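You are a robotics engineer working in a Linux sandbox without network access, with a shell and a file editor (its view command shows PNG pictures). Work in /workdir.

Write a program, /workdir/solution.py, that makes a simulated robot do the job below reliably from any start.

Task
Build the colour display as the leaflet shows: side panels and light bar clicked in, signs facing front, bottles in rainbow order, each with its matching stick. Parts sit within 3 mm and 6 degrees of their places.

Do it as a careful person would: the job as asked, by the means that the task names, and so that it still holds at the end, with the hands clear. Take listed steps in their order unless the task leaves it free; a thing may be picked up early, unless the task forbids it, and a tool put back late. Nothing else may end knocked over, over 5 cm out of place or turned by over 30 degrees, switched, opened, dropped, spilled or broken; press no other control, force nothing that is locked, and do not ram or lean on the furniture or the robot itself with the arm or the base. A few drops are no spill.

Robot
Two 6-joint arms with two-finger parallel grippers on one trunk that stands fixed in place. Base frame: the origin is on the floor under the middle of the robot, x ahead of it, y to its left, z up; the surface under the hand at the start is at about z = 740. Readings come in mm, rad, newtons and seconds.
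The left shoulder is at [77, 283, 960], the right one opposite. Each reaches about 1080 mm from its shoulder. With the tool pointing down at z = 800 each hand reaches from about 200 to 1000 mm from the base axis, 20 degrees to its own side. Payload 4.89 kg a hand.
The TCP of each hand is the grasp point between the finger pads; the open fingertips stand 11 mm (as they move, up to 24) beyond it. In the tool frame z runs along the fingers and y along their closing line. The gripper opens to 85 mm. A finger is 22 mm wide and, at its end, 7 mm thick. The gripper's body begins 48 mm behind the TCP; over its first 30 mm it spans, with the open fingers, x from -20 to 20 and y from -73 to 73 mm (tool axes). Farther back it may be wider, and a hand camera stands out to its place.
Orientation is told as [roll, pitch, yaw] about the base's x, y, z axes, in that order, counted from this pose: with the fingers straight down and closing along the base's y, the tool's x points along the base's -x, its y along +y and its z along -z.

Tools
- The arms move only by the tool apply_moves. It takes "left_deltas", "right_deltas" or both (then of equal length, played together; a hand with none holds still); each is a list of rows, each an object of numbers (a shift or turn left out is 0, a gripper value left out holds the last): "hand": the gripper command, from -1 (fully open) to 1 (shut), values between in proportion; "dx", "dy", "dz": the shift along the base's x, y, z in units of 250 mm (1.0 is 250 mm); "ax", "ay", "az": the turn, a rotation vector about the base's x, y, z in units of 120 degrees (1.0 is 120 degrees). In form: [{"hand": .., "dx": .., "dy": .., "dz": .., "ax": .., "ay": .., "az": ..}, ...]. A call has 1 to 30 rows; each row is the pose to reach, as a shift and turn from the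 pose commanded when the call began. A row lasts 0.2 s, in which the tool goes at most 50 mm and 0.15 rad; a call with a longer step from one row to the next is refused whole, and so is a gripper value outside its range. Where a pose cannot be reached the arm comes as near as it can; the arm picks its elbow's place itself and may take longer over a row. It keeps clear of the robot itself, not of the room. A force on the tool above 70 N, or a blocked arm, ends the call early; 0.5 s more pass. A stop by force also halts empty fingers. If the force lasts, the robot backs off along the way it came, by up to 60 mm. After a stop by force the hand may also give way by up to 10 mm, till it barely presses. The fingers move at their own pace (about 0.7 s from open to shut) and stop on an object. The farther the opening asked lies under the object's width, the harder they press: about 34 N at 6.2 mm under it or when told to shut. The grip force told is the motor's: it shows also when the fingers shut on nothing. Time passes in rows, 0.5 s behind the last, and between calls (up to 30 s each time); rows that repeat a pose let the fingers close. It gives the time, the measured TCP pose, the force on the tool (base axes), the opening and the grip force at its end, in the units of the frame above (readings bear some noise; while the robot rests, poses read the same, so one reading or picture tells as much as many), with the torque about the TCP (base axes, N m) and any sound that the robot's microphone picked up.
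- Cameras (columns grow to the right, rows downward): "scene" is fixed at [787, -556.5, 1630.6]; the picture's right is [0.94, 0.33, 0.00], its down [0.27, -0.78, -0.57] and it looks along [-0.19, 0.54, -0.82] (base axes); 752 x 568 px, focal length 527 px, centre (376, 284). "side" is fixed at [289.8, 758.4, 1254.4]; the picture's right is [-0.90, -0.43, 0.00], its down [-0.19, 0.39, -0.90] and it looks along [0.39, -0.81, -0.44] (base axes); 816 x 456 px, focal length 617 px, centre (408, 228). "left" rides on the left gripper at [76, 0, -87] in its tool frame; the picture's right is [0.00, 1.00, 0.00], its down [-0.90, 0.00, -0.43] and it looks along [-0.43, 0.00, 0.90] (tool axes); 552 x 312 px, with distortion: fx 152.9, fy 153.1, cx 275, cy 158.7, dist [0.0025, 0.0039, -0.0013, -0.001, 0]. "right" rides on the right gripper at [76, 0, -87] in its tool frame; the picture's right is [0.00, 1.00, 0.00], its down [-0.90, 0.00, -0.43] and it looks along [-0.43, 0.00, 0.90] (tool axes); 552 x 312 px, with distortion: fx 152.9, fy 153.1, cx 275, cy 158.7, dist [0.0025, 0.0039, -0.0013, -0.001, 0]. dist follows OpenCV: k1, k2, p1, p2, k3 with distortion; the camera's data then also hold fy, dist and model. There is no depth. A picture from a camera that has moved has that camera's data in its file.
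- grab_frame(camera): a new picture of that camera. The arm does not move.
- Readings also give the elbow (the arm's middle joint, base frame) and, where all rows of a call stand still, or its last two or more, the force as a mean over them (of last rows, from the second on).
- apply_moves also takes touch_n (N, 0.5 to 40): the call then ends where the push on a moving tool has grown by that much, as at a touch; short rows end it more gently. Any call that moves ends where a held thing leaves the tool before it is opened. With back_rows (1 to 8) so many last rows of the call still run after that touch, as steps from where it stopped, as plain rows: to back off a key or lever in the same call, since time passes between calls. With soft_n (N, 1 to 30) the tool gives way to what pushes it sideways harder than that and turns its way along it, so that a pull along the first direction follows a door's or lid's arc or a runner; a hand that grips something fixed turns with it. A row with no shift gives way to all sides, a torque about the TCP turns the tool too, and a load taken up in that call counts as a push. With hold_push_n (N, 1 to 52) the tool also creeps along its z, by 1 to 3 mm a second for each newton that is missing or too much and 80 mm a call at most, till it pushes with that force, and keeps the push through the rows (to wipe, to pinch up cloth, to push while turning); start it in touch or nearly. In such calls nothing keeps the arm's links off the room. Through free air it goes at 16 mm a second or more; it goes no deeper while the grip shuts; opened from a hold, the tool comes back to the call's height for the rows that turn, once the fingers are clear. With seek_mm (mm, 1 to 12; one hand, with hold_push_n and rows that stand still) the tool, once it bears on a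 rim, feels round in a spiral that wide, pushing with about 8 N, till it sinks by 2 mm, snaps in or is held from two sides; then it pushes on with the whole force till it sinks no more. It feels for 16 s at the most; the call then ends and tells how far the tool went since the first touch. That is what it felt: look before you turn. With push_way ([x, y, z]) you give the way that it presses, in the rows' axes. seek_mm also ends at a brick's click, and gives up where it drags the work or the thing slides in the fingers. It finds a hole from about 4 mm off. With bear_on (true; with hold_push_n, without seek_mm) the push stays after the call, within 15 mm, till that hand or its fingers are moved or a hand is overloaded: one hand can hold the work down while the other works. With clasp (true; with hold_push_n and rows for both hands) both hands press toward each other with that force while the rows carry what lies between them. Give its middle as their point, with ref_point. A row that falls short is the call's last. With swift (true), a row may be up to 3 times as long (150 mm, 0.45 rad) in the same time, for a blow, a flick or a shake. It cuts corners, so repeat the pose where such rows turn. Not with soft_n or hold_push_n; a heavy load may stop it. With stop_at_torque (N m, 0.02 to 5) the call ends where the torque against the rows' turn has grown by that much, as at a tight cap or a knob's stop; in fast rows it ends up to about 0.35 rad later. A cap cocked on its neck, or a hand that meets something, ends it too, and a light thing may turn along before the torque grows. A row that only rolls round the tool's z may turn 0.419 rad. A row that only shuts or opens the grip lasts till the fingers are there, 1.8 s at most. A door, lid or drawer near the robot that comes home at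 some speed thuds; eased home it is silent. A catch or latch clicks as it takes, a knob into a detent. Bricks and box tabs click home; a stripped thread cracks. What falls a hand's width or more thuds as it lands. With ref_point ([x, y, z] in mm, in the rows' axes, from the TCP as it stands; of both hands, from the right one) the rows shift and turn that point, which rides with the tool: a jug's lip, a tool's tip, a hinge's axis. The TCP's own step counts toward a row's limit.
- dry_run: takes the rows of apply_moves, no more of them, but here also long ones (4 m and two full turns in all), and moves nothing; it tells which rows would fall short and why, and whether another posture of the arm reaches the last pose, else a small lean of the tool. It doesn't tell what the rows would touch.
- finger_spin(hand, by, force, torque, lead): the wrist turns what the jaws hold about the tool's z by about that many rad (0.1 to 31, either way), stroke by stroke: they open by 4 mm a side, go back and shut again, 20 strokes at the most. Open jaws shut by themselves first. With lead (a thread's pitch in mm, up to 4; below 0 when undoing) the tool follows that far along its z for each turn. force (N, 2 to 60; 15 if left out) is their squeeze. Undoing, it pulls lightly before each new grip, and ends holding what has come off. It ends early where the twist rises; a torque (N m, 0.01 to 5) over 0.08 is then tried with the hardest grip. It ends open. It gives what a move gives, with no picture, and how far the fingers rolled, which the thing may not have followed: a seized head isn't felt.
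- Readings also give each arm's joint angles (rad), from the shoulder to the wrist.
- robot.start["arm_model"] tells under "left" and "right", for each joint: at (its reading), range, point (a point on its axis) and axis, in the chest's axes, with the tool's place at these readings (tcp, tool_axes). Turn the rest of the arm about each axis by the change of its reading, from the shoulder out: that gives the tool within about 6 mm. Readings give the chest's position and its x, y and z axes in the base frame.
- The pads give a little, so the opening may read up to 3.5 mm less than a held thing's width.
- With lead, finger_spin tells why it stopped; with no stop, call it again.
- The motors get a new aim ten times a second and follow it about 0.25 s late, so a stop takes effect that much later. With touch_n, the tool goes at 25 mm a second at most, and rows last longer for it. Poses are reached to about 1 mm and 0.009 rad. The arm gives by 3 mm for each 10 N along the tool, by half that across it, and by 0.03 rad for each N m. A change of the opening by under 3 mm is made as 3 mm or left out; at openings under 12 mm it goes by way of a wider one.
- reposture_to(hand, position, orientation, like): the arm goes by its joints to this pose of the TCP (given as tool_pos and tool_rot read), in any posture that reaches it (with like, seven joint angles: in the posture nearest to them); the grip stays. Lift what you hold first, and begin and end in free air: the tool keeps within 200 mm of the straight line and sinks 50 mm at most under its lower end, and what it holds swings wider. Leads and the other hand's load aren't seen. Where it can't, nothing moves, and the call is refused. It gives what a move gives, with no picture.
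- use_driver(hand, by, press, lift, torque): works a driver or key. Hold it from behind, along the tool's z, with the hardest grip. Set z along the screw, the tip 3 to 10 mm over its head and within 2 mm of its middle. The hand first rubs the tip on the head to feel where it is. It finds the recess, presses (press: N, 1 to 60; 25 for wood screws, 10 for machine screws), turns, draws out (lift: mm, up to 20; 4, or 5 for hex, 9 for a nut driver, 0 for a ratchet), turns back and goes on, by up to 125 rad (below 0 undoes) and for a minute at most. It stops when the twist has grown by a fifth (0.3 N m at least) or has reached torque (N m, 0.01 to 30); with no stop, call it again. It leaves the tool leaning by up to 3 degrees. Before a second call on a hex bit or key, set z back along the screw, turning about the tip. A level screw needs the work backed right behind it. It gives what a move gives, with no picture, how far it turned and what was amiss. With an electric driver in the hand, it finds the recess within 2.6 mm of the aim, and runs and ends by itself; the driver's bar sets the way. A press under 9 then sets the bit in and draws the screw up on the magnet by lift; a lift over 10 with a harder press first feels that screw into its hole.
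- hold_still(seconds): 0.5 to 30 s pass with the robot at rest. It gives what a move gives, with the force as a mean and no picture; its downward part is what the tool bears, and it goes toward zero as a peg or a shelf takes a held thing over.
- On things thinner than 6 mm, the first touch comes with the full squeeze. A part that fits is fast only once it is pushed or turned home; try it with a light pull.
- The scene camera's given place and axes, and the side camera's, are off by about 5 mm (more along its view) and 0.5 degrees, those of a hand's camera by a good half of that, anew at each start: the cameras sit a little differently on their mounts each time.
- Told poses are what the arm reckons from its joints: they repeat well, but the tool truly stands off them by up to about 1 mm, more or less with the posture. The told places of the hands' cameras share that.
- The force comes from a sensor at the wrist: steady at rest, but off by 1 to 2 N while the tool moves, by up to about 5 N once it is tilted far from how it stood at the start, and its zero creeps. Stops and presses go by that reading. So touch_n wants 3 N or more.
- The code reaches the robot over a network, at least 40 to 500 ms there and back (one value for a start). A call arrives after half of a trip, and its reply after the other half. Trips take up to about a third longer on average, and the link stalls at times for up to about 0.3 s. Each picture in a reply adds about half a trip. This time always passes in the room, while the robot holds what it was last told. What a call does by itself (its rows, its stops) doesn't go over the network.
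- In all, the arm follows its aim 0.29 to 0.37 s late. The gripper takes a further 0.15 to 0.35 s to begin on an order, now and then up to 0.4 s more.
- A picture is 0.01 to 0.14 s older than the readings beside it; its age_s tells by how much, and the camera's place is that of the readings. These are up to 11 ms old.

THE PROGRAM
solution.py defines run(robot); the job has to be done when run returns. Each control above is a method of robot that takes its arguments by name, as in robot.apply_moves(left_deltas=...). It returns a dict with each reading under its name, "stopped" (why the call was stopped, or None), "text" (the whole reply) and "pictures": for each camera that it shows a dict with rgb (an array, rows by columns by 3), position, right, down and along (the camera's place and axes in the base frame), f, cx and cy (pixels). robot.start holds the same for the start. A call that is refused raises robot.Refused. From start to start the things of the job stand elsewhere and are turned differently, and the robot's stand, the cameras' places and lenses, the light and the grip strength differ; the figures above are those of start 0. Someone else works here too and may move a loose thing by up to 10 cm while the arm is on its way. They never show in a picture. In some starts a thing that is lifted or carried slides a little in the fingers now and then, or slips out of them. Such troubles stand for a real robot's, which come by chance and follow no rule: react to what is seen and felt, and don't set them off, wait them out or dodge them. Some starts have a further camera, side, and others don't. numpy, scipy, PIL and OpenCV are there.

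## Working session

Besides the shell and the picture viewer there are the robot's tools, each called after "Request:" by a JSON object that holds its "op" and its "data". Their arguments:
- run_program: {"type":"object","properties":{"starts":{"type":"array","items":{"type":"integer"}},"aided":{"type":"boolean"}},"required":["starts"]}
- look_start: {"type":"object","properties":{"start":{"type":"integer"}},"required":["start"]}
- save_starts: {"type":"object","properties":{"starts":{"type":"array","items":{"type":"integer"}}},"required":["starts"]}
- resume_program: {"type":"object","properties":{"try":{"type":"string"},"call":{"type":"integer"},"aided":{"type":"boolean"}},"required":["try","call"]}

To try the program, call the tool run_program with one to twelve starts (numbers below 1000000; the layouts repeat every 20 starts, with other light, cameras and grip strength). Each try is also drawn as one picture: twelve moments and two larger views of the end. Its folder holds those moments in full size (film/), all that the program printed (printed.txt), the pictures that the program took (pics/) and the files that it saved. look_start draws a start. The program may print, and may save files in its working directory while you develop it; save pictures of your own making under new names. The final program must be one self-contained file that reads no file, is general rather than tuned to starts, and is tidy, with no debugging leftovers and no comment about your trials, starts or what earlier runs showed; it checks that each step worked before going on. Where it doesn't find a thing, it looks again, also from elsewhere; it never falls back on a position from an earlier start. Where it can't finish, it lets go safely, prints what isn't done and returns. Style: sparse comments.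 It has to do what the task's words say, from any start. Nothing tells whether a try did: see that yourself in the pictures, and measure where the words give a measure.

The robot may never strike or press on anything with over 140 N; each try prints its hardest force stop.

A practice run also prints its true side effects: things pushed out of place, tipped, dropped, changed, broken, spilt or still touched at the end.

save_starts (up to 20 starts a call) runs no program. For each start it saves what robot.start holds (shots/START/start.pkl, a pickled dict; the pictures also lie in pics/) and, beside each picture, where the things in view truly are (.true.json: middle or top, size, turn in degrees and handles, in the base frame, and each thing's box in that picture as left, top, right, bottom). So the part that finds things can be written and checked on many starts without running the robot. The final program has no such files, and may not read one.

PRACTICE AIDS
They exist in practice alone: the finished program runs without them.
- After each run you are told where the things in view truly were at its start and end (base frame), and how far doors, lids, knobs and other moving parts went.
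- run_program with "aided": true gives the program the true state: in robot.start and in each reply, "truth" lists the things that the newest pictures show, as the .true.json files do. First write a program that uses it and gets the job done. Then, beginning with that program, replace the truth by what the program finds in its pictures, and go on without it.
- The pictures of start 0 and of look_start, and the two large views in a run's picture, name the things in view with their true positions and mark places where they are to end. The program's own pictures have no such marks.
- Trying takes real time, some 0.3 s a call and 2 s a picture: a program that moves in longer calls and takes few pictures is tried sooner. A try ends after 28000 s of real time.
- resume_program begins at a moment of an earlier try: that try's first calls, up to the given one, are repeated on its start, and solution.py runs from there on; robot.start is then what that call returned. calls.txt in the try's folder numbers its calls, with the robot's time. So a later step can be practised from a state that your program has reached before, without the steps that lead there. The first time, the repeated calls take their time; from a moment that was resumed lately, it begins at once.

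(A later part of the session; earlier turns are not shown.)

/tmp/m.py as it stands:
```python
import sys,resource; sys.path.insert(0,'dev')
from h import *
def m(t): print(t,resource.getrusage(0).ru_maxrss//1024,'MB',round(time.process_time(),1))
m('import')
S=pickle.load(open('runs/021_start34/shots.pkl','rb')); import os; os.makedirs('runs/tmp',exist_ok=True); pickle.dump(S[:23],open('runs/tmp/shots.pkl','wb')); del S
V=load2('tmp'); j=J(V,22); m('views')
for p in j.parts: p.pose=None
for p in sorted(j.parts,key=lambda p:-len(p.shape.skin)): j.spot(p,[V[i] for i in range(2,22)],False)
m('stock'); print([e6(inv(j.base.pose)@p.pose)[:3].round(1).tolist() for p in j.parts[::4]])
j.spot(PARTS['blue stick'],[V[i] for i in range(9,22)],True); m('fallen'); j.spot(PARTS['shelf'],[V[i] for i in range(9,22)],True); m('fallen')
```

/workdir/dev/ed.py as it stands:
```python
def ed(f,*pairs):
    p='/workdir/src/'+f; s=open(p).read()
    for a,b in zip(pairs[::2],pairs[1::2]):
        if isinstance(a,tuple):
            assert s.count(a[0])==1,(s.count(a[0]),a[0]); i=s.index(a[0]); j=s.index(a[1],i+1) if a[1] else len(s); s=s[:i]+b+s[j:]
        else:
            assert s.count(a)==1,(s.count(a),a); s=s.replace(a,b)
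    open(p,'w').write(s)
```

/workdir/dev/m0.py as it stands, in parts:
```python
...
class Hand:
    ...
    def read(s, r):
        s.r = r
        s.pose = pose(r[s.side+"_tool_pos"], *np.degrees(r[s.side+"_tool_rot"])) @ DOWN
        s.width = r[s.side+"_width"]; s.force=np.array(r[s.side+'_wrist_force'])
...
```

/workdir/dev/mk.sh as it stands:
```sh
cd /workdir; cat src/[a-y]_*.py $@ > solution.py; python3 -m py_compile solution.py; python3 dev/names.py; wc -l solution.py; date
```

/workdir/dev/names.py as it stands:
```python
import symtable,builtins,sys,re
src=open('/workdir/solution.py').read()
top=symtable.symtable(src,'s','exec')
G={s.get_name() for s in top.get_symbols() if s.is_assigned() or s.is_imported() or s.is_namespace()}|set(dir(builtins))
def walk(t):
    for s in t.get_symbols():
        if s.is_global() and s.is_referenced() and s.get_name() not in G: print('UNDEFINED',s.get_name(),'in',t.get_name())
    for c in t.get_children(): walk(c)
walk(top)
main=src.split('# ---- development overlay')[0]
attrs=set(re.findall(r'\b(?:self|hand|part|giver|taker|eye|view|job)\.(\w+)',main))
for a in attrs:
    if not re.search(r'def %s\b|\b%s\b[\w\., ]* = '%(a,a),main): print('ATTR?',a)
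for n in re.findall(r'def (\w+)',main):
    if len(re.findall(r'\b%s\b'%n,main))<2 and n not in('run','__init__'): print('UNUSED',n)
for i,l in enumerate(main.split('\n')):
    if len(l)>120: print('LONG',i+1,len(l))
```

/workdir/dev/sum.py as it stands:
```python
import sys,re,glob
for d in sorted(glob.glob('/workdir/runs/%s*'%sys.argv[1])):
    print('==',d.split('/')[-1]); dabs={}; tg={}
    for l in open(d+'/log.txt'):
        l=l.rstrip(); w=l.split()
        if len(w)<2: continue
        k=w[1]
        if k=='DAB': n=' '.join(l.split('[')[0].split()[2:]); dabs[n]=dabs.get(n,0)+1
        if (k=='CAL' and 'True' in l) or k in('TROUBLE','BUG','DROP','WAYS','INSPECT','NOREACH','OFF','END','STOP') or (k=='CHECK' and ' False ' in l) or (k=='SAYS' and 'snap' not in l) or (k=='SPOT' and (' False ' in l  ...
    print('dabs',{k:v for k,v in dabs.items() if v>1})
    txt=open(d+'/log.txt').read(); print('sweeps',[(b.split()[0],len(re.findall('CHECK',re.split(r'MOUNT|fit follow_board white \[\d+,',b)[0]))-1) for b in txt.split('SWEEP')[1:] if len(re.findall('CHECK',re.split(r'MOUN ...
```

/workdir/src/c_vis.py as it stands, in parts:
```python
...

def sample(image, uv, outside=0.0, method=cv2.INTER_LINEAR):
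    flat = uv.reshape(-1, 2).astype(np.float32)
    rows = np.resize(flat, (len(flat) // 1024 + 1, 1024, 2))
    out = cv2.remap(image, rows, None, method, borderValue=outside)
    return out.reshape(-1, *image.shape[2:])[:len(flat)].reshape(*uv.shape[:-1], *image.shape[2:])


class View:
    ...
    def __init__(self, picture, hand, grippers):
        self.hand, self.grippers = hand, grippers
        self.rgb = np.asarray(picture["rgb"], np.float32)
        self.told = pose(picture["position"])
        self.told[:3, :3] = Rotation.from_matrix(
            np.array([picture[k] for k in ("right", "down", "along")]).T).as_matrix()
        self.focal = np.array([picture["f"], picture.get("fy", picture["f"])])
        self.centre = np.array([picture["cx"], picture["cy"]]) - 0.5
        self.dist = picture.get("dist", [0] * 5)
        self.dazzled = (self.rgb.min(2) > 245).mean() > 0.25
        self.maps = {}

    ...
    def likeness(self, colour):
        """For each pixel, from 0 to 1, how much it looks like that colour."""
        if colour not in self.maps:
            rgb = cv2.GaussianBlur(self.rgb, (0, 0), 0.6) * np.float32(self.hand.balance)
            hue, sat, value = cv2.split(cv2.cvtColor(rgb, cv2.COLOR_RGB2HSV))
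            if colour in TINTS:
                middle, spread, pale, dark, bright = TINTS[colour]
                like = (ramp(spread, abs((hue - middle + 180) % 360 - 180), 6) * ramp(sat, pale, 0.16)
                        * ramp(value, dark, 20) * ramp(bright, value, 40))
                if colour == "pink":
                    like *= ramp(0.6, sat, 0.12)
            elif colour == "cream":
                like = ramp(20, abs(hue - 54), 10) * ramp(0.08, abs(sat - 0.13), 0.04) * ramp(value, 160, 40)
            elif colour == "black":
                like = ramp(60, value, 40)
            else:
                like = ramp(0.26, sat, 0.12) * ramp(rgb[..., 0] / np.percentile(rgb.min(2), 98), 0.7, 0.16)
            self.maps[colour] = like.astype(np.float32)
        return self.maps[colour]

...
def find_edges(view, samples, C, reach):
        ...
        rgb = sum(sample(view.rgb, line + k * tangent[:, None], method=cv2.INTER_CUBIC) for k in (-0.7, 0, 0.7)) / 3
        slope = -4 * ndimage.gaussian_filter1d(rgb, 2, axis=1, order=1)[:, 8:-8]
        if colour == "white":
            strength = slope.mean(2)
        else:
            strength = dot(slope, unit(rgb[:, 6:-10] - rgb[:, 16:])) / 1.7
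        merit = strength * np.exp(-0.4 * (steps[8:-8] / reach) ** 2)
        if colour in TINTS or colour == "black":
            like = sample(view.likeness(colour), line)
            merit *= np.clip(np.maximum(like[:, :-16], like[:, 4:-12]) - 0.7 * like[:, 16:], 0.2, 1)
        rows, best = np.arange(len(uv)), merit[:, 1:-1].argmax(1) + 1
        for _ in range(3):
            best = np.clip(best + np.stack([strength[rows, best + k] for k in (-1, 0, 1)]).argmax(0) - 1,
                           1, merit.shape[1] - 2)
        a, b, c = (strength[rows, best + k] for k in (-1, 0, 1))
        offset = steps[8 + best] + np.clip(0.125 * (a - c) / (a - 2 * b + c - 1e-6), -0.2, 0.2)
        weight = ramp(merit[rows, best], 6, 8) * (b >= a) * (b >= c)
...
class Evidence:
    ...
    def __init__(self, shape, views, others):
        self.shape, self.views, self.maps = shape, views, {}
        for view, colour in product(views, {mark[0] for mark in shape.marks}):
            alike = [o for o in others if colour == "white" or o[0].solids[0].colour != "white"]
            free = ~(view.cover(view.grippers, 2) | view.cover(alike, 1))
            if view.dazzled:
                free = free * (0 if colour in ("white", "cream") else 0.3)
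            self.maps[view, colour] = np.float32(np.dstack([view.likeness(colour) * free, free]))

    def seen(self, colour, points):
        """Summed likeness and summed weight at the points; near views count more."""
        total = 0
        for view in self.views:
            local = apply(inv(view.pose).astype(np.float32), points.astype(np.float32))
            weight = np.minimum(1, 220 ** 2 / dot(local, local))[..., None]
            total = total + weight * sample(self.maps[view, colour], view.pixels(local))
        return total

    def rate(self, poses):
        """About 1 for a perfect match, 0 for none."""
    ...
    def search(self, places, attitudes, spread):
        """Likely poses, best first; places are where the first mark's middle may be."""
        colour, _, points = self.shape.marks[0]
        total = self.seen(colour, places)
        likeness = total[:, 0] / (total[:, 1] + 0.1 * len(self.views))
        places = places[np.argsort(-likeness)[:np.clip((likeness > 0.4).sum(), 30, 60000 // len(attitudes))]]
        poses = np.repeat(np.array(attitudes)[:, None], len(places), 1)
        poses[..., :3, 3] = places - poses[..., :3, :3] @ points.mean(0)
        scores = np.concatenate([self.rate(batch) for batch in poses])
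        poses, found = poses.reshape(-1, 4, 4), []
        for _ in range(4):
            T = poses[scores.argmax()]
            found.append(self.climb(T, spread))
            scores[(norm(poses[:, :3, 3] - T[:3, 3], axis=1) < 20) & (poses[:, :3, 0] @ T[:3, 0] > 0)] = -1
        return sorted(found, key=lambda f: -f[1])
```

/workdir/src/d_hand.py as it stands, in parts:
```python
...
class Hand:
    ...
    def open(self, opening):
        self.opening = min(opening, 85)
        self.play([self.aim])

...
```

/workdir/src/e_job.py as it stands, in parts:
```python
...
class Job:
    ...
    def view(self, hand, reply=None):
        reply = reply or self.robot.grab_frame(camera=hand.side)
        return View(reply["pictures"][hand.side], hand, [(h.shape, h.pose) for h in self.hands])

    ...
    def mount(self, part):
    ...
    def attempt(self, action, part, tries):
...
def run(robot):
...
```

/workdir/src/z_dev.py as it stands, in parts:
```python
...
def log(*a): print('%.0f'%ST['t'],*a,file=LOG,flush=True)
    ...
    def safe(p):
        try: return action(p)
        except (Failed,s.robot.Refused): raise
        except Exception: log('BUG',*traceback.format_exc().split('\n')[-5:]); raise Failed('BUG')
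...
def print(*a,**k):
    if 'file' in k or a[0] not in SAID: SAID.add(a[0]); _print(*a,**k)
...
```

```bash
cd /workdir && python3 - <<'E'
import sys; sys.path.insert(0,'dev')
from ed import ed
ed('c_vis.py',
'''def sample(image, uv, outside=0.0, method=cv2.INTER_LINEAR):''','''def sample(image, uv, method=cv2.INTER_LINEAR):''',
'''    out = cv2.remap(image, rows, None, method, borderValue=outside)
''','''    out = cv2.remap(image, rows, None, method).astype(np.float32)
''',
'''np.asarray(picture["rgb"], np.float32)''','''np.array(picture["rgb"], np.uint8)''',
'''"""For each pixel, from 0 to 1, how''','''"""For each pixel, from 0 to 255, how''',
'''cv2.GaussianBlur(self.rgb, (0, 0), 0.6)''','''cv2.GaussianBlur(np.float32(self.rgb), (0, 0), 0.6)''',
'''self.maps[colour] = like.astype(np.float32)''','''self.maps[colour] = np.uint8(255 * like)''',
'''like = sample(view.likeness(colour), line)''','''like = sample(view.likeness(colour), line) / 255''',
'''np.float32(np.dstack([view.likeness(colour) * free, free]))''','''np.uint8(np.dstack([view.likeness(colour) * free, 255 * free]))''',
'''        return total

''','''        return total / 255

''',
'''        total = self.seen(colour, places)
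''','''        total = np.concatenate([self.seen(colour, batch) for batch in np.array_split(places, len(places) // 30000 + 1)])
''')
E
sed -i 's/int(w\[0\])>150/int(w[0])>160/' dev/sum.py; python3 /tmp/m.py; python3 - <<'E'
import cProfile,pstats,sys,io,contextlib
sys.argv=['x']
with contextlib.redirect_stdout(io.StringIO()): cProfile.run(open('/tmp/m.py').read(),'/tmp/prof')
s=io.StringIO(); pstats.Stats('/tmp/prof',stream=s).sort_stats('tottime').print_stats(9); print('\n'.join(l[:130] for l in s.getvalue().split('\n')[6:]))
E
```

```text
import 132 MB 0.9
views 132 MB 1.1
stock 204 MB 26.6
[[104.8, 230.7, 1.6], [147.8, -278.0, 1.3], [-67.6, -332.8, -0.2], [9.3, 320.2, -0.8], [-18.1, -217.9, -0.3]]
fallen 277 MB 34.7
fallen 277 MB 46.3

   ncalls  tottime  percall  cumtime  percall filename:lineno(function)
   280188    7.632    0.000   12.213    0.000 <string>:376(pixels)
  1483556    6.726    0.000    6.726    0.000 {method 'reduce' of 'numpy.ufunc' objects}
   375084    5.643    0.000    9.576    0.000 <string>:417(hidden)
   694405    4.667    0.000    4.737    0.000 <string>:54(apply)
   129209    3.781    0.000    3.781    0.000 {remap}
   840564    1.756    0.000    3.370    0.000 <string>:379(<genexpr>)
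     5585    1.652    0.000   16.109    0.003 <string>:427(outline)
     5060    1.373    0.000   18.649    0.004 <string>:568(seen)
```

```bash
cd /workdir && rm -rf runs/tmp; bash dev/mk.sh src/z_dev.py
```

```text
1396 solution.py
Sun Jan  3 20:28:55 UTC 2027
```

Request:
{"op": "run_program", "data": {"starts": [20,25,27,28,30,31,35,36], "aided": true}}

```text
start 20: the program ran to its end; ended at 935 s after 547 calls; force stops 0; side effects: none; picture: runs/022_start20/film.png
truly, at the start (base frame, mm): upper display shelf middle [829.0, 0.0, 756.0], turned -90.0 degrees; header sign middle [845.0, -278.0, 809.0], turned -90.0 degrees; red tester bottle middle [707.0, 210.0, 784.0], turned -115.0 degrees; orange tester bottle middle [642.0, 290.0, 784.0], turned -78.0 degrees; yellow tester bottle middle [707.0, 265.0, 784.0], turned -91.0 degrees; red tester stick middle [630.0, -333.0, 788.0], turned -90.0 degrees; orange tester stick middle [680.0, -264.0, 788.0], turned -90.0 degrees; yellow tester stick middle [630.0, -195.0, 788.0], turned -90.0 degrees; green tester bottle middle [642.0, 345.0, 784.0], turned -104.0 degrees; blue tester bottle middle [707.0, 320.0, 784.0], turned -67.0 degrees; purple tester bottle middle [642.0, 185.0, 784.0], turned -80.0 degrees; pink tester bottle middle [642.0, 235.0, 784.0], turned -93.0 degrees; green tester stick middle [630.0, -287.0, 788.0], turned -90.0 degrees; blue tester stick middle [680.0, -218.0, 788.0], turned -90.0 degrees; purple tester stick middle [680.0, -310.0, 788.0], turned -90.0 degrees; pink tester stick middle [630.0, -241.0, 788.0], turned -90.0 degrees
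truly, at the end (base frame, mm): upper display shelf middle [737.0, 0.0, 830.0], turned -90.0 degrees; header sign middle [756.0, 0.0, 885.0], turned -90.0 degrees; red tester bottle middle [727.0, 82.0, 863.0], turned -114.0 degrees; orange tester bottle middle [728.0, 11.0, 863.0], turned -77.0 degrees; yellow tester bottle middle [728.0, -59.0, 863.0], turned -91.0 degrees; red tester stick middle [729.0, 48.0, 868.0], turned -90.0 degrees; orange tester stick middle [729.0, -22.0, 868.0], turned -90.0 degrees; yellow tester stick middle [730.0, -91.0, 868.0], turned -90.0 degrees; green tester bottle middle [671.0, 117.0, 791.0], turned -104.0 degrees; blue tester bottle middle [672.0, 47.0, 791.0], turned -69.0 degrees; purple tester bottle middle [672.0, -23.0, 791.0], turned -80.0 degrees; pink tester bottle middle [671.0, -93.0, 791.0], turned -94.0 degrees; green tester stick middle [672.0, 84.0, 795.0], turned -90.0 degrees; blue tester stick middle [673.0, 14.0, 795.0], turned -90.0 degrees; purple tester stick middle [673.0, -56.0, 795.0], turned -90.0 degrees; pink tester stick middle [673.0, -126.0, 795.0], turned -90.0 degrees
The display is built.

start 25: the program ran to its end; ended at 1067 s after 534 calls; force stops 0; side effects: none; picture: runs/022_start25/film.png
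truly, at the start (base frame, mm): upper display shelf middle [729.0, -50.0, 756.0], turned -90.0 degrees; header sign middle [745.0, -328.0, 809.0], turned -90.0 degrees; red tester bottle middle [607.0, 160.0, 784.0], turned -115.0 degrees; orange tester bottle middle [542.0, 240.0, 784.0], turned -78.0 degrees; yellow tester bottle middle [607.0, 215.0, 784.0], turned -91.0 degrees; red tester stick middle [530.0, -383.0, 788.0], turned -90.0 degrees; orange tester stick middle [580.0, -314.0, 788.0], turned -90.0 degrees; yellow tester stick middle [530.0, -245.0, 788.0], turned -90.0 degrees; green tester bottle middle [542.0, 295.0, 784.0], turned -104.0 degrees; blue tester bottle middle [607.0, 270.0, 784.0], turned -67.0 degrees; purple tester bottle middle [542.0, 135.0, 784.0], turned -80.0 degrees; pink tester bottle middle [542.0, 185.0, 784.0], turned -93.0 degrees; green tester stick middle [530.0, -337.0, 788.0], turned -90.0 degrees; blue tester stick middle [580.0, -268.0, 788.0], turned -90.0 degrees; purple tester stick middle [580.0, -360.0, 788.0], turned -90.0 degrees; pink tester stick middle [530.0, -291.0, 788.0], turned -90.0 degrees
truly, at the end (base frame, mm): upper display shelf middle [637.0, -50.0, 830.0], turned -90.0 degrees; header sign middle [657.0, -50.0, 885.0], turned -90.0 degrees; red tester bottle middle [629.0, 32.0, 863.0], turned -115.0 degrees; orange tester bottle middle [629.0, -38.0, 863.0], turned -77.0 degrees; yellow tester bottle middle [628.0, -109.0, 863.0], turned -91.0 degrees; red tester stick middle [630.0, -1.0, 868.0], turned -90.0 degrees; orange tester stick middle [630.0, -71.0, 868.0], turned -90.0 degrees; yellow tester stick middle [630.0, -141.0, 868.0], turned -90.0 degrees; green tester bottle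 middle [570.0, 67.0, 791.0], turned -104.0 degrees; blue tester bottle middle [572.0, -2.0, 791.0], turned -67.0 degrees; purple tester bottle middle [571.0, -73.0, 791.0], turned -78.0 degrees; pink tester bottle middle [572.0, -143.0, 791.0], turned -93.0 degrees; green tester stick middle [573.0, 34.0, 795.0], turned -90.0 degrees; blue tester stick middle [573.0, -35.0, 795.0], turned -90.0 degrees; purple tester stick middle [573.0, -106.0, 795.0], turned -90.0 degrees; pink tester stick middle [573.0, -176.0, 795.0], turned -90.0 degrees
The display is built.

start 27: the program ran to its end; ended at 1085 s after 591 calls; force stops 0; side effects: none; picture: runs/022_start27/film.png
truly, at the start (base frame, mm): upper display shelf middle [779.0, 0.0, 756.0], turned -90.0 degrees; header sign middle [795.0, -278.0, 809.0], turned -90.0 degrees; red tester bottle middle [657.0, 210.0, 784.0], turned -115.0 degrees; orange tester bottle middle [592.0, 290.0, 784.0], turned -78.0 degrees; yellow tester bottle middle [657.0, 265.0, 784.0], turned -91.0 degrees; red tester stick middle [580.0, -333.0, 788.0], turned -90.0 degrees; orange tester stick middle [630.0, -264.0, 788.0], turned -90.0 degrees; yellow tester stick middle [580.0, -195.0, 788.0], turned -90.0 degrees; green tester bottle middle [592.0, 345.0, 784.0], turned -104.0 degrees; blue tester bottle middle [657.0, 320.0, 784.0], turned -67.0 degrees; purple tester bottle middle [592.0, 185.0, 784.0], turned -80.0 degrees; pink tester bottle middle [592.0, 235.0, 784.0], turned -93.0 degrees; green tester stick middle [580.0, -287.0, 788.0], turned -90.0 degrees; blue tester stick middle [630.0, -218.0, 788.0], turned -90.0 degrees; purple tester stick middle [630.0, -310.0, 788.0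], turned -90.0 degrees; pink tester stick middle [580.0, -241.0, 788.0], turned -90.0 degrees
truly, at the end (base frame, mm): upper display shelf middle [687.0, 0.0, 830.0], turned -90.0 degrees; header sign middle [706.0, 0.0, 885.0], turned -90.0 degrees; red tester bottle middle [679.0, 82.0, 863.0], turned -109.0 degrees; orange tester bottle middle [678.0, 12.0, 863.0], turned -78.0 degrees; yellow tester bottle middle [678.0, -59.0, 863.0], turned -92.0 degrees; red tester stick middle [680.0, 49.0, 868.0], turned -90.0 degrees; orange tester stick middle [680.0, -21.0, 868.0], turned -90.0 degrees; yellow tester stick middle [679.0, -91.0, 868.0], turned -90.0 degrees; green tester bottle middle [622.0, 117.0, 791.0], turned -104.0 degrees; blue tester bottle middle [622.0, 47.0, 791.0], turned -73.0 degrees; purple tester bottle middle [622.0, -23.0, 791.0], turned -80.0 degrees; pink tester bottle middle [622.0, -93.0, 791.0], turned -94.0 degrees; green tester stick middle [623.0, 84.0, 795.0], turned -90.0 degrees; blue tester stick middle [623.0, 14.0, 795.0], turned -90.0 degrees; purple tester stick middle [623.0, -56.0, 795.0], turned -90.0 degrees; pink tester stick middle [623.0, -126.0, 795.0], turned -90.0 degrees
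The display is built.

start 28: the program ran to its end; ended at 1343 s after 631 calls; force stops 0; side effects: none; picture: runs/022_start28/film.png
truly, at the start (base frame, mm): upper display shelf middle [732.0, -65.0, 756.0], turned -93.0 degrees; header sign middle [745.0, -378.0, 809.0], turned -90.0 degrees; red tester bottle middle [607.0, 110.0, 784.0], turned -115.0 degrees; orange tester bottle middle [542.0, 190.0, 784.0], turned -78.0 degrees; yellow tester bottle middle [607.0, 165.0, 784.0], turned -91.0 degrees; red tester stick middle [530.0, -433.0, 788.0], turned -90.0 degrees; orange tester stick middle [580.0, -364.0, 788.0], turned -90.0 degrees; yellow tester stick middle [530.0, -295.0, 788.0], turned -90.0 degrees; green tester bottle middle [542.0, 245.0, 784.0], turned -104.0 degrees; blue tester bottle middle [607.0, 220.0, 784.0], turned -67.0 degrees; purple tester bottle middle [542.0, 85.0, 784.0], turned -80.0 degrees; pink tester bottle middle [542.0, 135.0, 784.0], turned -93.0 degrees; green tester stick middle [530.0, -387.0, 788.0], turned -90.0 degrees; blue tester stick middle [580.0, -318.0, 788.0], turned -90.0 degrees; purple tester stick middle [580.0, -410.0, 788.0], turned -90.0 degrees; pink tester stick middle [530.0, -341.0, 788.0], turned -90.0 degrees
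truly, at the end (base frame, mm): upper display shelf middle [637.0, -100.0, 830.0], turned -90.0 degrees; header sign middle [657.0, -100.0, 885.0], turned -90.0 degrees; red tester bottle middle [628.0, -18.0, 863.0], turned -115.0 degrees; orange tester bottle middle [628.0, -89.0, 863.0], turned -78.0 degrees; yellow tester bottle middle [628.0, -159.0, 863.0], turned -92.0 degrees; red tester stick middle [630.0, -51.0, 868.0], turned -90.0 degrees; orange tester stick middle [630.0, -121.0, 868.0], turned -90.0 degrees; yellow tester stick middle [630.0, -191.0, 868.0], turned -90.0 degrees; green tester bottle middle [571.0, 17.0, 791.0], turned -104.0 degrees; blue tester bottle middle [571.0, -53.0, 791.0], turned -67.0 degrees; purple tester bottle middle [571.0, -123.0, 791.0], turned -80.0 degrees; pink tester bottle middle [571.0, -194.0, 791.0], turned -93.0 degrees; green tester stick middle [573.0, -16.0, 795.0], turned -90.0 degrees; blue tester stick middle [573.0, -86.0, 795.0], turned -90.0 degrees; purple tester stick middle [573.0, -156.0, 795.0], turned -90.0 degrees; pink tester stick middle [572.0, -226.0, 795.0], turned -90.0 degrees
The display is built.

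start 30: the program ran to its end; ended at 2068 s after 1207 calls; force stops 0; side effects: none; picture: runs/022_start30/film.png
truly, at the start (base frame, mm): upper display shelf middle [729.0, -100.0, 756.0], turned -90.0 degrees; header sign middle [745.0, -378.0, 809.0], turned -90.0 degrees; red tester bottle middle [607.0, 110.0, 784.0], turned -115.0 degrees; orange tester bottle middle [542.0, 190.0, 784.0], turned -78.0 degrees; yellow tester bottle middle [607.0, 165.0, 784.0], turned -91.0 degrees; red tester stick middle [531.0, -433.0, 788.0], turned -90.0 degrees; orange tester stick middle [580.0, -364.0, 788.0], turned -90.0 degrees; yellow tester stick middle [530.0, -295.0, 788.0], turned -90.0 degrees; green tester bottle middle [542.0, 245.0, 784.0], turned -104.0 degrees; blue tester bottle middle [607.0, 220.0, 784.0], turned -67.0 degrees; purple tester bottle middle [542.0, 85.0, 784.0], turned -80.0 degrees; pink tester bottle middle [542.0, 135.0, 784.0], turned -93.0 degrees; green tester stick middle [530.0, -387.0, 788.0], turned -90.0 degrees; blue tester stick middle [580.0, -318.0, 788.0], turned -90.0 degrees; purple tester stick middle [580.0, -410.0, 788.0], turned -90.0 degrees; pink tester stick middle [530.0, -341.0, 788.0], turned -90.0 degrees
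truly, at the end (base frame, mm): upper display shelf middle [634.0, -111.0, 830.0], turned -94.0 degrees; header sign middle [653.0, -113.0, 885.0], turned -94.0 degrees; red tester bottle middle [631.0, -29.0, 863.0], turned -121.0 degrees; orange tester bottle middle [626.0, -99.0, 863.0], turned -85.0 degrees; yellow tester bottle middle [594.0, -111.0, 778.0], turned 180.0 degrees; red tester stick middle [630.0, -62.0, 868.0], turned -94.0 degrees; orange tester stick middle [626.0, -132.0, 868.0], turned -94.0 degrees; yellow tester stick middle [621.0, -202.0, 868.0], turned -94.0 degrees; green tester bottle middle [576.0, 10.0, 791.0], turned -110.0 degrees; blue tester bottle middle [572.0, -60.0, 791.0], turned -68.0 degrees; purple tester bottle middle [567.0, -130.0, 791.0], turned -84.0 degrees; pink tester bottle middle [562.0, -200.0, 791.0], turned -97.0 degrees; green tester stick middle [576.0, -24.0, 795.0], turned -94.0 degrees; blue tester stick middle [571.0, -94.0, 795.0], turned -94.0 degrees; purple tester stick middle [566.0, -163.0, 795.0], turned -94.0 degrees; pink tester stick middle [561.0, -233.0, 795.0], turned -94.0 degrees
front sign: it is out of reach
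yellow bottle: it lies where the fingers can't get at it
Not done: yellow bottle

start 31: the program ran to its end; ended at 938 s after 566 calls; force stops 0; side effects: none; picture: runs/022_start31/film.png
truly, at the start (base frame, mm): upper display shelf middle [729.0, -100.0, 756.0], turned -90.0 degrees; header sign middle [745.0, -378.0, 809.0], turned -90.0 degrees; red tester bottle middle [607.0, 110.0, 784.0], turned -115.0 degrees; orange tester bottle middle [542.0, 190.0, 784.0], turned -78.0 degrees; yellow tester bottle middle [607.0, 165.0, 784.0], turned -91.0 degrees; red tester stick middle [531.0, -433.0, 788.0], turned -90.0 degrees; orange tester stick middle [580.0, -364.0, 788.0], turned -90.0 degrees; yellow tester stick middle [530.0, -295.0, 788.0], turned -90.0 degrees; green tester bottle middle [542.0, 245.0, 784.0], turned -104.0 degrees; blue tester bottle middle [607.0, 220.0, 784.0], turned -67.0 degrees; purple tester bottle middle [542.0, 85.0, 784.0], turned -80.0 degrees; pink tester bottle middle [542.0, 135.0, 784.0], turned -93.0 degrees; green tester stick middle [530.0, -387.0, 788.0], turned -90.0 degrees; blue tester stick middle [580.0, -318.0, 788.0], turned -90.0 degrees; purple tester stick middle [580.0, -410.0, 788.0], turned -90.0 degrees; pink tester stick middle [530.0, -341.0, 788.0], turned -90.0 degrees
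truly, at the end (base frame, mm): upper display shelf middle [636.0, -100.0, 830.0], turned -90.0 degrees; header sign middle [655.0, -100.0, 885.0], turned -90.0 degrees; red tester bottle middle [627.0, -18.0, 863.0], turned -115.0 degrees; orange tester bottle middle [628.0, -89.0, 863.0], turned -78.0 degrees; yellow tester bottle middle [628.0, -159.0, 863.0], turned -92.0 degrees; red tester stick middle [629.0, -51.0, 868.0], turned -90.0 degrees; orange tester stick middle [629.0, -121.0, 868.0], turned -90.0 degrees; yellow tester stick middle [629.0, -191.0, 868.0], turned -90.0 degrees; green tester bottle middle [570.0, 16.0, 791.0], turned -104.0 degrees; blue tester bottle middle [571.0, -53.0, 791.0], turned -67.0 degrees; purple tester bottle middle [571.0, -123.0, 791.0], turned -80.0 degrees; pink tester bottle middle [571.0, -193.0, 791.0], turned -94.0 degrees; green tester stick middle [572.0, -16.0, 795.0], turned -90.0 degrees; blue tester stick middle [572.0, -86.0, 795.0], turned -90.0 degrees; purple tester stick middle [572.0, -156.0, 795.0], turned -90.0 degrees; pink tester stick middle [572.0, -226.0, 795.0], turned -90.0 degrees
The display is built.

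start 35: the program ran to its end; ended at 2692 s after 1456 calls; force stops 0; side effects: none; picture: runs/022_start35/film.png
truly, at the start (base frame, mm): upper display shelf middle [779.0, 0.0, 756.0], turned -90.0 degrees; header sign middle [795.0, -278.0, 809.0], turned -90.0 degrees; red tester bottle middle [657.0, 210.0, 784.0], turned -115.0 degrees; orange tester bottle middle [592.0, 290.0, 784.0], turned -78.0 degrees; yellow tester bottle middle [657.0, 265.0, 784.0], turned -91.0 degrees; red tester stick middle [580.0, -333.0, 788.0], turned -90.0 degrees; orange tester stick middle [630.0, -264.0, 788.0], turned -90.0 degrees; yellow tester stick middle [580.0, -195.0, 788.0], turned -90.0 degrees; green tester bottle middle [592.0, 345.0, 784.0], turned -104.0 degrees; blue tester bottle middle [657.0, 320.0, 784.0], turned -67.0 degrees; purple tester bottle middle [592.0, 185.0, 784.0], turned -80.0 degrees; pink tester bottle middle [592.0, 235.0, 784.0], turned -93.0 degrees; green tester stick middle [580.0, -287.0, 788.0], turned -90.0 degrees; blue tester stick middle [630.0, -218.0, 788.0], turned -90.0 degrees; purple tester stick middle [630.0, -310.0, 788.0], turned -90.0 degrees; pink tester stick middle [580.0, -241.0, 788.0], turned -90.0 degrees
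truly, at the end (base frame, mm): upper display shelf middle [686.0, 0.0, 830.0], turned -90.0 degrees; header sign middle [706.0, 1.0, 885.0], turned -90.0 degrees; red tester bottle middle [678.0, 81.0, 863.0], turned -116.0 degrees; orange tester bottle middle [677.0, 11.0, 863.0], turned -78.0 degrees; yellow tester bottle middle [677.0, -59.0, 863.0], turned -91.0 degrees; red tester stick middle [679.0, 49.0, 868.0], turned -90.0 degrees; orange tester stick middle [679.0, -21.0, 868.0], turned -90.0 degrees; yellow tester stick middle [680.0, -91.0, 868.0], turned -89.0 degrees; green tester bottle middle [622.0, 117.0, 791.0], turned -104.0 degrees; blue tester bottle middle [621.0, 47.0, 791.0], turned -67.0 degrees; purple tester bottle middle [622.0, -23.0, 791.0], turned -79.0 degrees; pink tester bottle middle [622.0, -93.0, 791.0], turned -93.0 degrees; green tester stick middle [622.0, 84.0, 795.0], turned -90.0 degrees; blue tester stick middle [622.0, 14.0, 795.0], turned -90.0 degrees; purple tester stick middle [623.0, -56.0, 795.0], turned -90.0 degrees; pink tester stick middle [623.0, -126.0, 795.0], turned -90.0 degrees
light bar: it left the fingers
light bar: the fingers didn't get it
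light bar: it isn't where it was
light bar: it is out of reach
light bar: it lies where the fingers can't get at it
Not done: light bar

start 36: the program ran to its end; ended at 2491 s after 1323 calls; force stops 0; side effects: none; picture: runs/022_start36/film.png
truly, at the start (base frame, mm): upper display shelf middle [829.0, -50.0, 756.0], turned -90.0 degrees; header sign middle [845.0, -328.0, 809.0], turned -90.0 degrees; red tester bottle middle [707.0, 160.0, 784.0], turned -115.0 degrees; orange tester bottle middle [642.0, 240.0, 784.0], turned -78.0 degrees; yellow tester bottle middle [707.0, 215.0, 784.0], turned -91.0 degrees; red tester stick middle [630.0, -383.0, 788.0], turned -90.0 degrees; orange tester stick middle [680.0, -314.0, 788.0], turned -90.0 degrees; yellow tester stick middle [630.0, -245.0, 788.0], turned -90.0 degrees; green tester bottle middle [642.0, 295.0, 784.0], turned -104.0 degrees; blue tester bottle middle [707.0, 270.0, 784.0], turned -67.0 degrees; purple tester bottle middle [642.0, 135.0, 784.0], turned -80.0 degrees; pink tester bottle middle [642.0, 185.0, 784.0], turned -93.0 degrees; green tester stick middle [630.0, -337.0, 788.0], turned -90.0 degrees; blue tester stick middle [680.0, -268.0, 788.0], turned -90.0 degrees; purple tester stick middle [680.0, -360.0, 788.0], turned -90.0 degrees; pink tester stick middle [630.0, -291.0, 788.0], turned -90.0 degrees
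truly, at the end (base frame, mm): upper display shelf middle [820.0, -26.0, 777.0], turned -99.0 degrees; header sign middle [852.0, -328.0, 809.0], turned -90.0 degrees; red tester bottle middle [707.0, 160.0, 784.0], turned -115.0 degrees; orange tester bottle middle [642.0, 240.0, 784.0], turned -78.0 degrees; yellow tester bottle middle [707.0, 215.0, 784.0], turned -91.0 degrees; red tester stick middle [631.0, -383.0, 788.0], turned -90.0 degrees; orange tester stick middle [681.0, -314.0, 788.0], turned -90.0 degrees; yellow tester stick middle [631.0, -245.0, 788.0], turned -90.0 degrees; green tester bottle middle [668.0, 73.0, 791.0], turned -103.0 degrees; blue tester bottle middle [669.0, 3.0, 791.0], turned -66.0 degrees; purple tester bottle middle [671.0, -67.0, 791.0], turned -76.0 degrees; pink tester bottle middle [674.0, -136.0, 791.0], turned -91.0 degrees; green tester stick middle [670.0, 40.0, 795.0], turned -88.0 degrees; blue tester stick middle [672.0, -30.0, 795.0], turned -88.0 degrees; purple tester stick middle [674.0, -100.0, 795.0], turned -88.0 degrees; pink tester stick middle [676.0, -170.0, 795.0], turned -88.0 degrees
shelf: it left the fingers
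shelf: it isn't where it was
front sign: it isn't where it was
front sign: it is out of reach
shelf: it lies where the fingers can't get at it
Not done: shelf, header sign, red bottle, orange bottle, yellow bottle, red stick, orange stick, yellow stick
```

```bash
cd /workdir; ls -la runs/022*/shots.pkl | awk '{print $5,$9}'; python3 dev/sum.py 022 | awk '/^==/{delete c} {k=$0; sub(/^[0-9]+ /,"",k); k=substr(k,1,22); if(c[k]++<1) print}' | grep -v -E "STOP|OFF|SPOT|NOREACH" | cut -c1-150
```

```text
9662688 runs/022_start20/shots.pkl
9945735 runs/022_start25/shots.pkl
9706557 runs/022_start27/shots.pkl
11225343 runs/022_start28/shots.pkl
22377606 runs/022_start30/shots.pkl
8972084 runs/022_start31/shots.pkl
36551979 runs/022_start35/shots.pkl
34623423 runs/022_start36/shots.pkl
== 022_start20
302 INSPECT header sign [ 0.1 -0.3 128.3 0.1 -0.1 90.1] ERR [-0.4 0.3 -1.5] tilt 0/0.5
935 END {}
dabs {'header sign': 2, 'yellow bottle': 3, 'blue stick': 3, 'purple stick': 2}
sweeps [('orange', 2), ('green', 0)] 8
== 022_start25
1067 END {}
dabs {'header sign': 2, 'yellow bottle': 3, 'pink stick': 2}
sweeps [('header', 1)] 8
== 022_start27
1044 INSPECT front sign [-0.1 -0.4 45.8 -1.1 -0.4 90.3]
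1085 END {}
dabs {'orange stick': 4, 'green stick': 7, 'blue stick': 2, 'front sign': 10}
sweeps [('green', 3)] 8
== 022_start28
1342 END {'yellow stick': 2}
dabs {'right side panel': 4, 'front sign': 9}
sweeps [('header', 2), ('red', 3), ('red', 3)] 10
== 022_start30
322 INSPECT header sign [ 0.2 0.1 115.3 0.2 -0.1 90. ] ERR [ 0.3 -0.3 -0.6] tilt 1/0.7
991 CHECK front sign False [-0.2 0. -0. -0.1 -0.3 0.1]
1090 INSPECT front sign [-0.3 -2.3 45.1 0.2 -1.6 89.9]
1108 INSPECT front sign [ -0.1 -4.4 42.1 -0.1 -11.5 90.2]
1200 TROUBLE Failed: it is out of reach ['attempt', 'safe', 'mount', 'put', 'travel', 'follow']
1268 CHECK yellow bottle False [ 0.3 0.1 0.2 -0.4 0.8 -0. ] ERR [ 27.5 -57.7 84.9] tilt 90/0.9
1344 TROUBLE Failed: it lies where the fingers can't get at it ['attempt', 'safe', 'mount', 'take', 'take_fallen']
2068 END {'yellow bottle': 90, 'orange stick': 2}
dabs {'right side panel': 3, 'left side panel': 2, 'header sign': 10, 'pink stick': 2, 'front sign': 5}
sweeps [('red', 2), ('orange', 3), ('yellow', 2), ('pink', 2), ('header', 1), ('orange', 3), ('yellow', 2), ('green', 3), ('blue', 3), ('blue', 0), ('
== 022_start31
938 END {}
dabs {'left side panel': 5, 'header sign': 9, 'yellow stick': 2}
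sweeps [('blue', 3)] 8
== 022_start35
205 SAYS right stopped in row 7 (right hand): the held thing left the tool; the commanded pose is now the measured one
205 TROUBLE Failed: it left the fingers ['attempt', 'safe', 'mount', 'put', 'travel', 'follow', 'play', 'read']
294 TROUBLE Failed: the fingers didn't get it ['attempt', 'safe', 'mount', 'take', 'take_fallen', 'close_on']
539 TROUBLE Failed: it isn't where it was ['attempt', 'safe', 'mount', 'take']
1778 TROUBLE Failed: it is out of reach ['attempt', 'safe', 'mount', 'take', 'take_fallen', 'travel', 'follow']
2571 TROUBLE Failed: it lies where the fingers can't get at it ['attempt', 'safe', 'mount', 'take', 'take_fallen']
2692 END {'yellow stick': 2, 'pink stick': 2}
dabs {'header sign': 2, 'front sign': 2}
sweeps [('orange', 2), ('yellow', 0)] 8
== 022_start36
168 INSPECT right side panel [-3.4 0.5 74.8 -0.6 -9.5 -0.1]
264 SAYS right stopped in row 4 (right hand): the held thing left the tool; the commanded pose is now the measured one
264 TROUBLE Failed: it left the fingers ['attempt', 'safe', 'mount', 'take', 'shift', 'play', 'read']
307 CHECK shelf False [-0.4 0.1 -0.4 -0.1 -0.3 0.1] ERR [ -0.2 -27.8 12.4] tilt 15/0.3
386 TROUBLE Failed: it isn't where it was ['attempt', 'safe', 'mount', 'take', 'take_fallen']
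710 INSPECT green bottle [ 5. -0. 84.4 -0. -4.1 0. ] ERR [ 1.2 -0.6 0.4] tilt 5/6.0
1011 CHECK front sign False [-0.7 0. -0. 0. -1. 0. ]
1062 TROUBLE Failed: it is out of reach ['attempt', 'safe', 'mount', 'put', 'travel', 'follow']
1482 TROUBLE Failed: it lies where the fingers can't get at it ['attempt', 'safe', 'mount', 'take', 'take_fallen']
2491 END {'upper display shelf': 90, 'header sign': 7}
dabs {'right side panel': 10, 'green bottle': 2, 'purple bottle': 2, 'front sign': 4}
sweeps [('blue', 0), ('green', 2), ('blue', 3), ('purple', 3), ('purple', 0), ('pink', 2)] 9
```

```bash
cd /workdir && cat > dev/l.sh <<'E'
# l.sh RUN T0 T1 [exclude-regex]
awk -v a=$2 -v b=$3 '$1>=a && $1<=b' /workdir/runs/$1/log.txt | grep -v -E "${4:-zzzz}" | sed -E 's/ +/ /g; s/\[ /[/g; s/ \]/]/g; s/<run_path>.Failed: //; s/.attempt., .safe., .mount., //; s/([0-9])\.([] ])/\1\2/g; s/-0([] ])/0\1/g' | cut -c1-170
E
bash dev/l.sh 022_start30 965 1125 "fit_grip|search|fit measure.*, .*, "; echo; bash dev/l.sh 022_start36 255 390 "search|fit measure.*, .*, "; echo; bash dev/l.sh 022_start36 990 1012; echo; bash dev/l.sh 022_start35 195 330 "search|fit "
```

```text
970 fit follow_board white [121, 122] [0.4 -0.3 0 0 0 0] 0.50
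970 fit follow_board white [121, 122] [0.2 -0.7 0 0 0 0.1] 0.50
970 fit measure gold [121, 122] [-1.3 -0.5 -0.8 -0.1 0.7 0.8] 0.73
975 GRIP right front sign 4.1 [91.3 -277.9 0.7 -0.1 0.7 0.2] [-0.2 0 45.5 -0.7 -0.1 90] 
981 fit follow_board white [123] [0 0 0 0 0 0.2] 0.65
986 DAB front sign [0 0] [0.2 0 2.6 -0.3 -5.9 0.1] [-0.8 0.8 -0.7] 
986 LETGO front sign [0.2 0 2.6 -0.3 -5.9 0.1] [-0.8 0.8 -0.7] 
991 fit check gold [124] [-0.2 0 0 -0.1 -0.3 0.1] 0.03
991 CHECK front sign False [-0.2 0 0 -0.1 -0.3 0.1] 
991 MOUNT front sign [-59.2 0 8 -0.1 -0.3 0.1]
991 SEEK front sign
1002 fit follow_board white [125, 126, 127] [-0.3 0.5 -0.6 0 0 -0.1] 0.96
1002 SPOT front sign False [-58.9 -0.7 8.6 -0.1 -0.3 0.2] 
1048 SPOT front sign True [-58.2 -0.1 6.9 -0.3 -6.8 0] 
1062 fit follow_board white [138, 139] [-0.5 -0.1 0.1 0 0 0] 0.88
1062 fit measure gold [138, 139] [2.4 0.9 -4.1 3.7 -5.2 -0.3] 0.47
1062 fit measure gold [138, 139] [-1.6 2.6 -1.2 0.2 -0.1 -1.9] 0.41
1068 MOVED yellow tester stick [3 0 -1] -90.0 6
1068 MOVED green tester stick [3 0 0] -90.0 6
1068 MOVED blue tester stick [3 0 0] -90.0 6
1068 MOVED purple tester stick [3 0 0] -90.0 6
1068 MOVED pink tester stick [2 0 0] -90.0 6
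1068 GRIP right front sign 4.9 [-54.8 1 3 3.3 -12 -0.2] [0 0 45.5 0 0 90] 
1070 MOVED upper display shelf [7 0 3] -90.0 9
1070 MOVED header sign [20 0 -2] -90.0 15
1070 MOVED red tester bottle [12 0 4] -114.0 9
1070 MOVED orange tester bottle [12 0 4] -78.0 9
1070 MOVED yellow tester bottle [12 0 4] -91.0 9
1070 MOVED red tester stick [16 -1 2] -90.0 15
1070 MOVED orange tester stick [16 0 2] -90.0 15
1070 MOVED yellow tester stick [13 0 3] -90.0 15
1070 MOVED green tester bottle [1 0 13] -104.0 9
1070 MOVED blue tester bottle [2 0 13] -67.0 9
1070 MOVED purple tester bottle [2 0 13] -80.0 9
1070 MOVED pink tester bottle [1 0 13] -93.0 9
1070 MOVED green tester stick [2 0 13] -90.0 15
1070 MOVED blue tester stick [2 0 13] -90.0 15
1070 MOVED purple tester stick [3 0 13] -90.0 15
1070 MOVED pink tester stick [3 0 13] -90.0 15
1072 MOVED upper display shelf [-6 -9 -3] -90.0 0
1072 MOVED header sign [-14 -9 2] -90.0 6
1072 MOVED red tester bottle [-10 -9 -4] -115.0 0
1072 MOVED orange tester bottle [-12 -9 -4] -78.0 0
1072 MOVED yellow tester bottle [-11 -9 -4] -91.0 0
1072 MOVED red tester stick [-19 -9 -3] -90.0 6
1072 MOVED orange tester stick [-19 -9 -3] -90.0 6
1072 MOVED yellow tester stick [-19 -9 -3] -90.0 6
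1072 MOVED green tester bottle [0 -9 -13] -104.0 0
1072 MOVED blue tester bottle [0 -9 -13] -67.0 0
1072 MOVED purple tester bottle [0 -9 -13] -79.0 0
1072 MOVED pink tester bottle [0 -8 -13] -92.0 0
1072 MOVED green tester stick [0 -8 -13] -90.0 6
1072 MOVED blue tester stick [0 -9 -13] -90.0 6
1072 MOVED purple tester stick [-1 -9 -13] -90.0 6
1072 MOVED pink tester stick [-8 -9 -13] -90.0 6
1072 OFF right [532.6 -100 830.3 -6 0 90.1] [0.14 0.18 2.48] [0 0 0]
1074 fit follow_board white [140] [0 0 0 0 0 0] 0.00
1074 fit follow_board white [140] [0 0 0 0 0 0] 0.00
1077 DAB front sign [0 0] [-0.4 0.4 30.1 0.1 -6 -0.1] [-1.2 0.4 -0.9] 
1090 fit follow_board white [141, 142, 143] [1.8 -8.4 -0.1 0 0 0.1] 0.92
1090 HELD front sign [-0.3 -2.3 45.1 0.2 -1.6 89.9] 
1090 INSPECT front sign [-0.3 -2.3 45.1 0.2 -1.6 89.9] 
1094 DAB front sign [0 0] [0 -0.1 11.7 0.1 -5.9 0.1] [-1.5 -0.1 -0.3] 
1108 fit follow_board white [144, 145, 146] [-0.1 -0.1 0 0 0 0] 0.88
1108 HELD front sign [-0.1 -4.4 42.1 -0.1 -11.5 90.2] 
1108 INSPECT front sign [-0.1 -4.4 42.1 -0.1 -11.5 90.2] 
1113 DAB front sign [0 0] [0.6 -0.1 2.9 0 -6.2 0] [-0.6 1.1 -1.4] 
1113 LETGO front sign [0.6 -0.1 2.9 0 -6.2 0] [-0.6 1.1 -1.4] 
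1117 fit check gold [147] [0 0 0 0 0 0] 0.02
1117 CHECK front sign False [0 0 0 0 0 0] 
1117 MOUNT front sign [-59 0 8 0 0 0]
1117 SEEK front sign

256 fit follow_board white [37, 38] [0.4 0 0 0 0 0] 0.99
256 fit measure white [37, 38] [0.3 0.3 -0.1 0 -0.1 0.1] 0.97
262 GRIP right shelf 56.2 [132.1 1 -0.1 0 -0.1 0.3] [0 0 22.3 0.1 0 90] ERR [0.5 -0.4 -0.1] tilt 0/0.1
264 SAYS right stopped in row 4 (right hand): the held thing left the tool; the commanded pose is now the measured one
264 TROUBLE it left the fingers ['take', 'shift', 'play', 'read']
266 MOUNT shelf [131.9 0.9 20 0.1 -0.2 0.4]
266 SEEK shelf
275 fit follow_board white [39, 40, 41] [-0.1 -0.3 0.1 0 0 0] 0.96
275 SPOT shelf True [131.7 0.9 -0.3 0 0 0.7] ERR [0 -0.7 -0.2] tilt 0/0.0
286 fit follow_board white [42, 43] [0 0.4 -0.3 0 0 0] 0.99
286 fit measure white [42, 43] [0.1 0.4 -0.1 0 0 0.1] 0.98
287 MOVED upper display shelf [6 30 0] -89.0 0
292 MOVED upper display shelf [-6 1 0] -91.0 0
292 GRIP right shelf 56.6 [131.8 0.9 -0.1 0 0 0.8] [0 0 22.3 0 0 90] ERR [0.1 -31.3 -0.3] tilt 0/0.1
296 fit follow_board white [44] [-0.1 -0.1 0.1 0 0 0] 0.98
296 fit fit_grip white [44] [0 -0.1 -0.3 0.4 0.1 -0.7] 0.31
296 fit fit_grip white [44] [0 0 3.2 0.2 0.1 -0.7] 0.32
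296 fit fit_grip white [44] [0.3 -0.1 6.4 0.9 -0.4 -0.5] 0.30
296 fit fit_grip white [44] [1.3 -0.6 1.9 -0.3 -2.8 -0.1] 0.15
296 fit fit_grip white [44] [1.6 -0.5 4.7 -0.3 -3 -0.1] 0.14
296 HELD shelf [0 0 22.3 0 0 90] ERR [-0.3 -30.9 0.8] tilt 0/0.2
302 DAB shelf [0 0] [0.1 0.2 4.7 0.6 -0.1 -0.1] [0.8 0.6 -2.1] ERR [0.3 -30.8 -1.5] tilt 5/0.6
303 LETGO shelf [-0.1 0.1 -1.4 0.7 0.1 -0.1] [0.2 0.6 1.7] ERR [0.2 -30.9 -2.6] tilt 7/0.7
305 MOVED upper display shelf [0 -3 -14] -91.0 15
307 fit check white [45] [-0.4 0.1 -0.4 -0.1 -0.3 0.1] 0.18
307 CHECK shelf False [-0.4 0.1 -0.4 -0.1 -0.3 0.1] ERR [-0.2 -27.8 12.4] tilt 15/0.3
307 MOUNT shelf [39.6 0.1 73.6 -0.1 -0.3 0.1]
307 SEEK shelf
318 fit follow_board white [46, 47, 48] [-0.1 -0.2 -0.1 0 0 0] 0.96
318 SPOT shelf False [39.7 0.3 73.7 -0.1 -0.3 0.1] ERR [-0.2 -27.8 12.4] tilt 15/0.3
362 SPOT shelf True [243.8 169 0.8 0.1 0 177.8] ERR [204.5 140.2 -60.4] tilt 15/0.1
376 NOREACH left [[942.0, 117.0, 817.0, 0.0, 0.0, 88.0], [737.0, -51.0, 845.0, 0.0, -0.0, -90.0]]
376 NOREACH left [[942.0, 117.0, 817.0, -0.0, -0.0, -92.0], [737.0, -51.0, 845.0, -0.0, 0.0, 90.0]]
376 NOREACH right [[942.0, 117.0, 817.0, 0.0, 0.0, 88.0], [737.0, -51.0, 845.0, 0.0, -0.0, -90.0]]
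376 NOREACH right [[942.0, 117.0, 817.0, -0.0, -0.0, -92.0], [737.0, -51.0, 845.0, -0.0, 0.0, 90.0]]
383 OFF left [1021.2 117 1052.2 0 -10 -0.2] [-62.22 46.78 -85.05] [0 -0.01 0]
386 OFF left [941 57.3 919.4 0 -10 -0.2] [4.3 43.59 24.27] [0 -0.01 0]
386 TROUBLE it isn't where it was ['take', 'take_fallen']
388 MOUNT shelf [243.8 169 0.8 0.1 0 177.8]
388 SEEK shelf

990 MOVED header sign [7 0 0] -90.0 7
992 GRIP right front sign 3.9 [92.7 -277 0.8 0 0.2 0.2] [0 0 45.5 -0.2 0 90] 
998 fit follow_board white [170] [0 0 0 0 0 0] 0.00
998 fit follow_board white [170] [0 0 0 0 0 0] 0.00
1003 DAB front sign [0 0] [-0.2 0.1 7.4 0 -6 0.2] [0.2 1 0.4] 
1005 DAB front sign [0 -0.8] [0.2 -0.4 7.8 0 -6 0.2] [-0.2 1 0.5] 
1008 DAB front sign [0 1] [0.1 0.9 3.6 0 -6 0.2] [-0.2 0.8 0.8] 
1008 LETGO front sign [0.1 0.9 3.6 0 -6 0.2] [-0.2 0.8 0.8] 
1009 MOVED blue tester stick [4 0 0] -90.0 6
1011 fit check gold [171] [-0.7 0 0 0 -1 0] 0.20
1011 CHECK front sign False [-0.7 0 0 0 -1 0] 
1011 MOUNT front sign [-59.7 0 8 0 -1 0]
1011 SEEK front sign

201 GRIP right light bar 18.0 [43 -277.3 2.7 -0.1 0 0.1] [0 0 35 0 -0.1 90] 
205 SAYS right stopped in row 7 (right hand): the held thing left the tool; the commanded pose is now the measured one
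205 TROUBLE it left the fingers ['put', 'travel', 'follow', 'play', 'read']
207 MOUNT light bar [6.9 -170.5 98.5 0 0 0.3]
207 SEEK light bar
218 SPOT light bar False [6.7 -170.8 98.6 0 0 0.2] 
262 SPOT light bar True [237.5 -89.1 5.4 -87.5 -89.9 90.1] 
276 OFF right [949.4 -88.5 1027.9 0 -10 -0.1] [-23.1 -16.5 -22.52] [0 -0.01 0]
290 STOP right [0.3 -0.1 0.1] [-1.37 -0.17 36.41]
294 TROUBLE the fingers didn't get it ['take', 'take_fallen', 'close_on']
296 MOUNT light bar [237.3 -84.6 5.4 172.9 -89.7 -169.8]
296 SEEK light bar
303 OFF right [963.9 -86.3 1051.4 0 -10 -0.1] [-55.14 43.84 -72.9] [0 -0.01 0]
307 SPOT light bar False [237.3 -84.6 5.4 172.9 -89.7 -169.8] 
```

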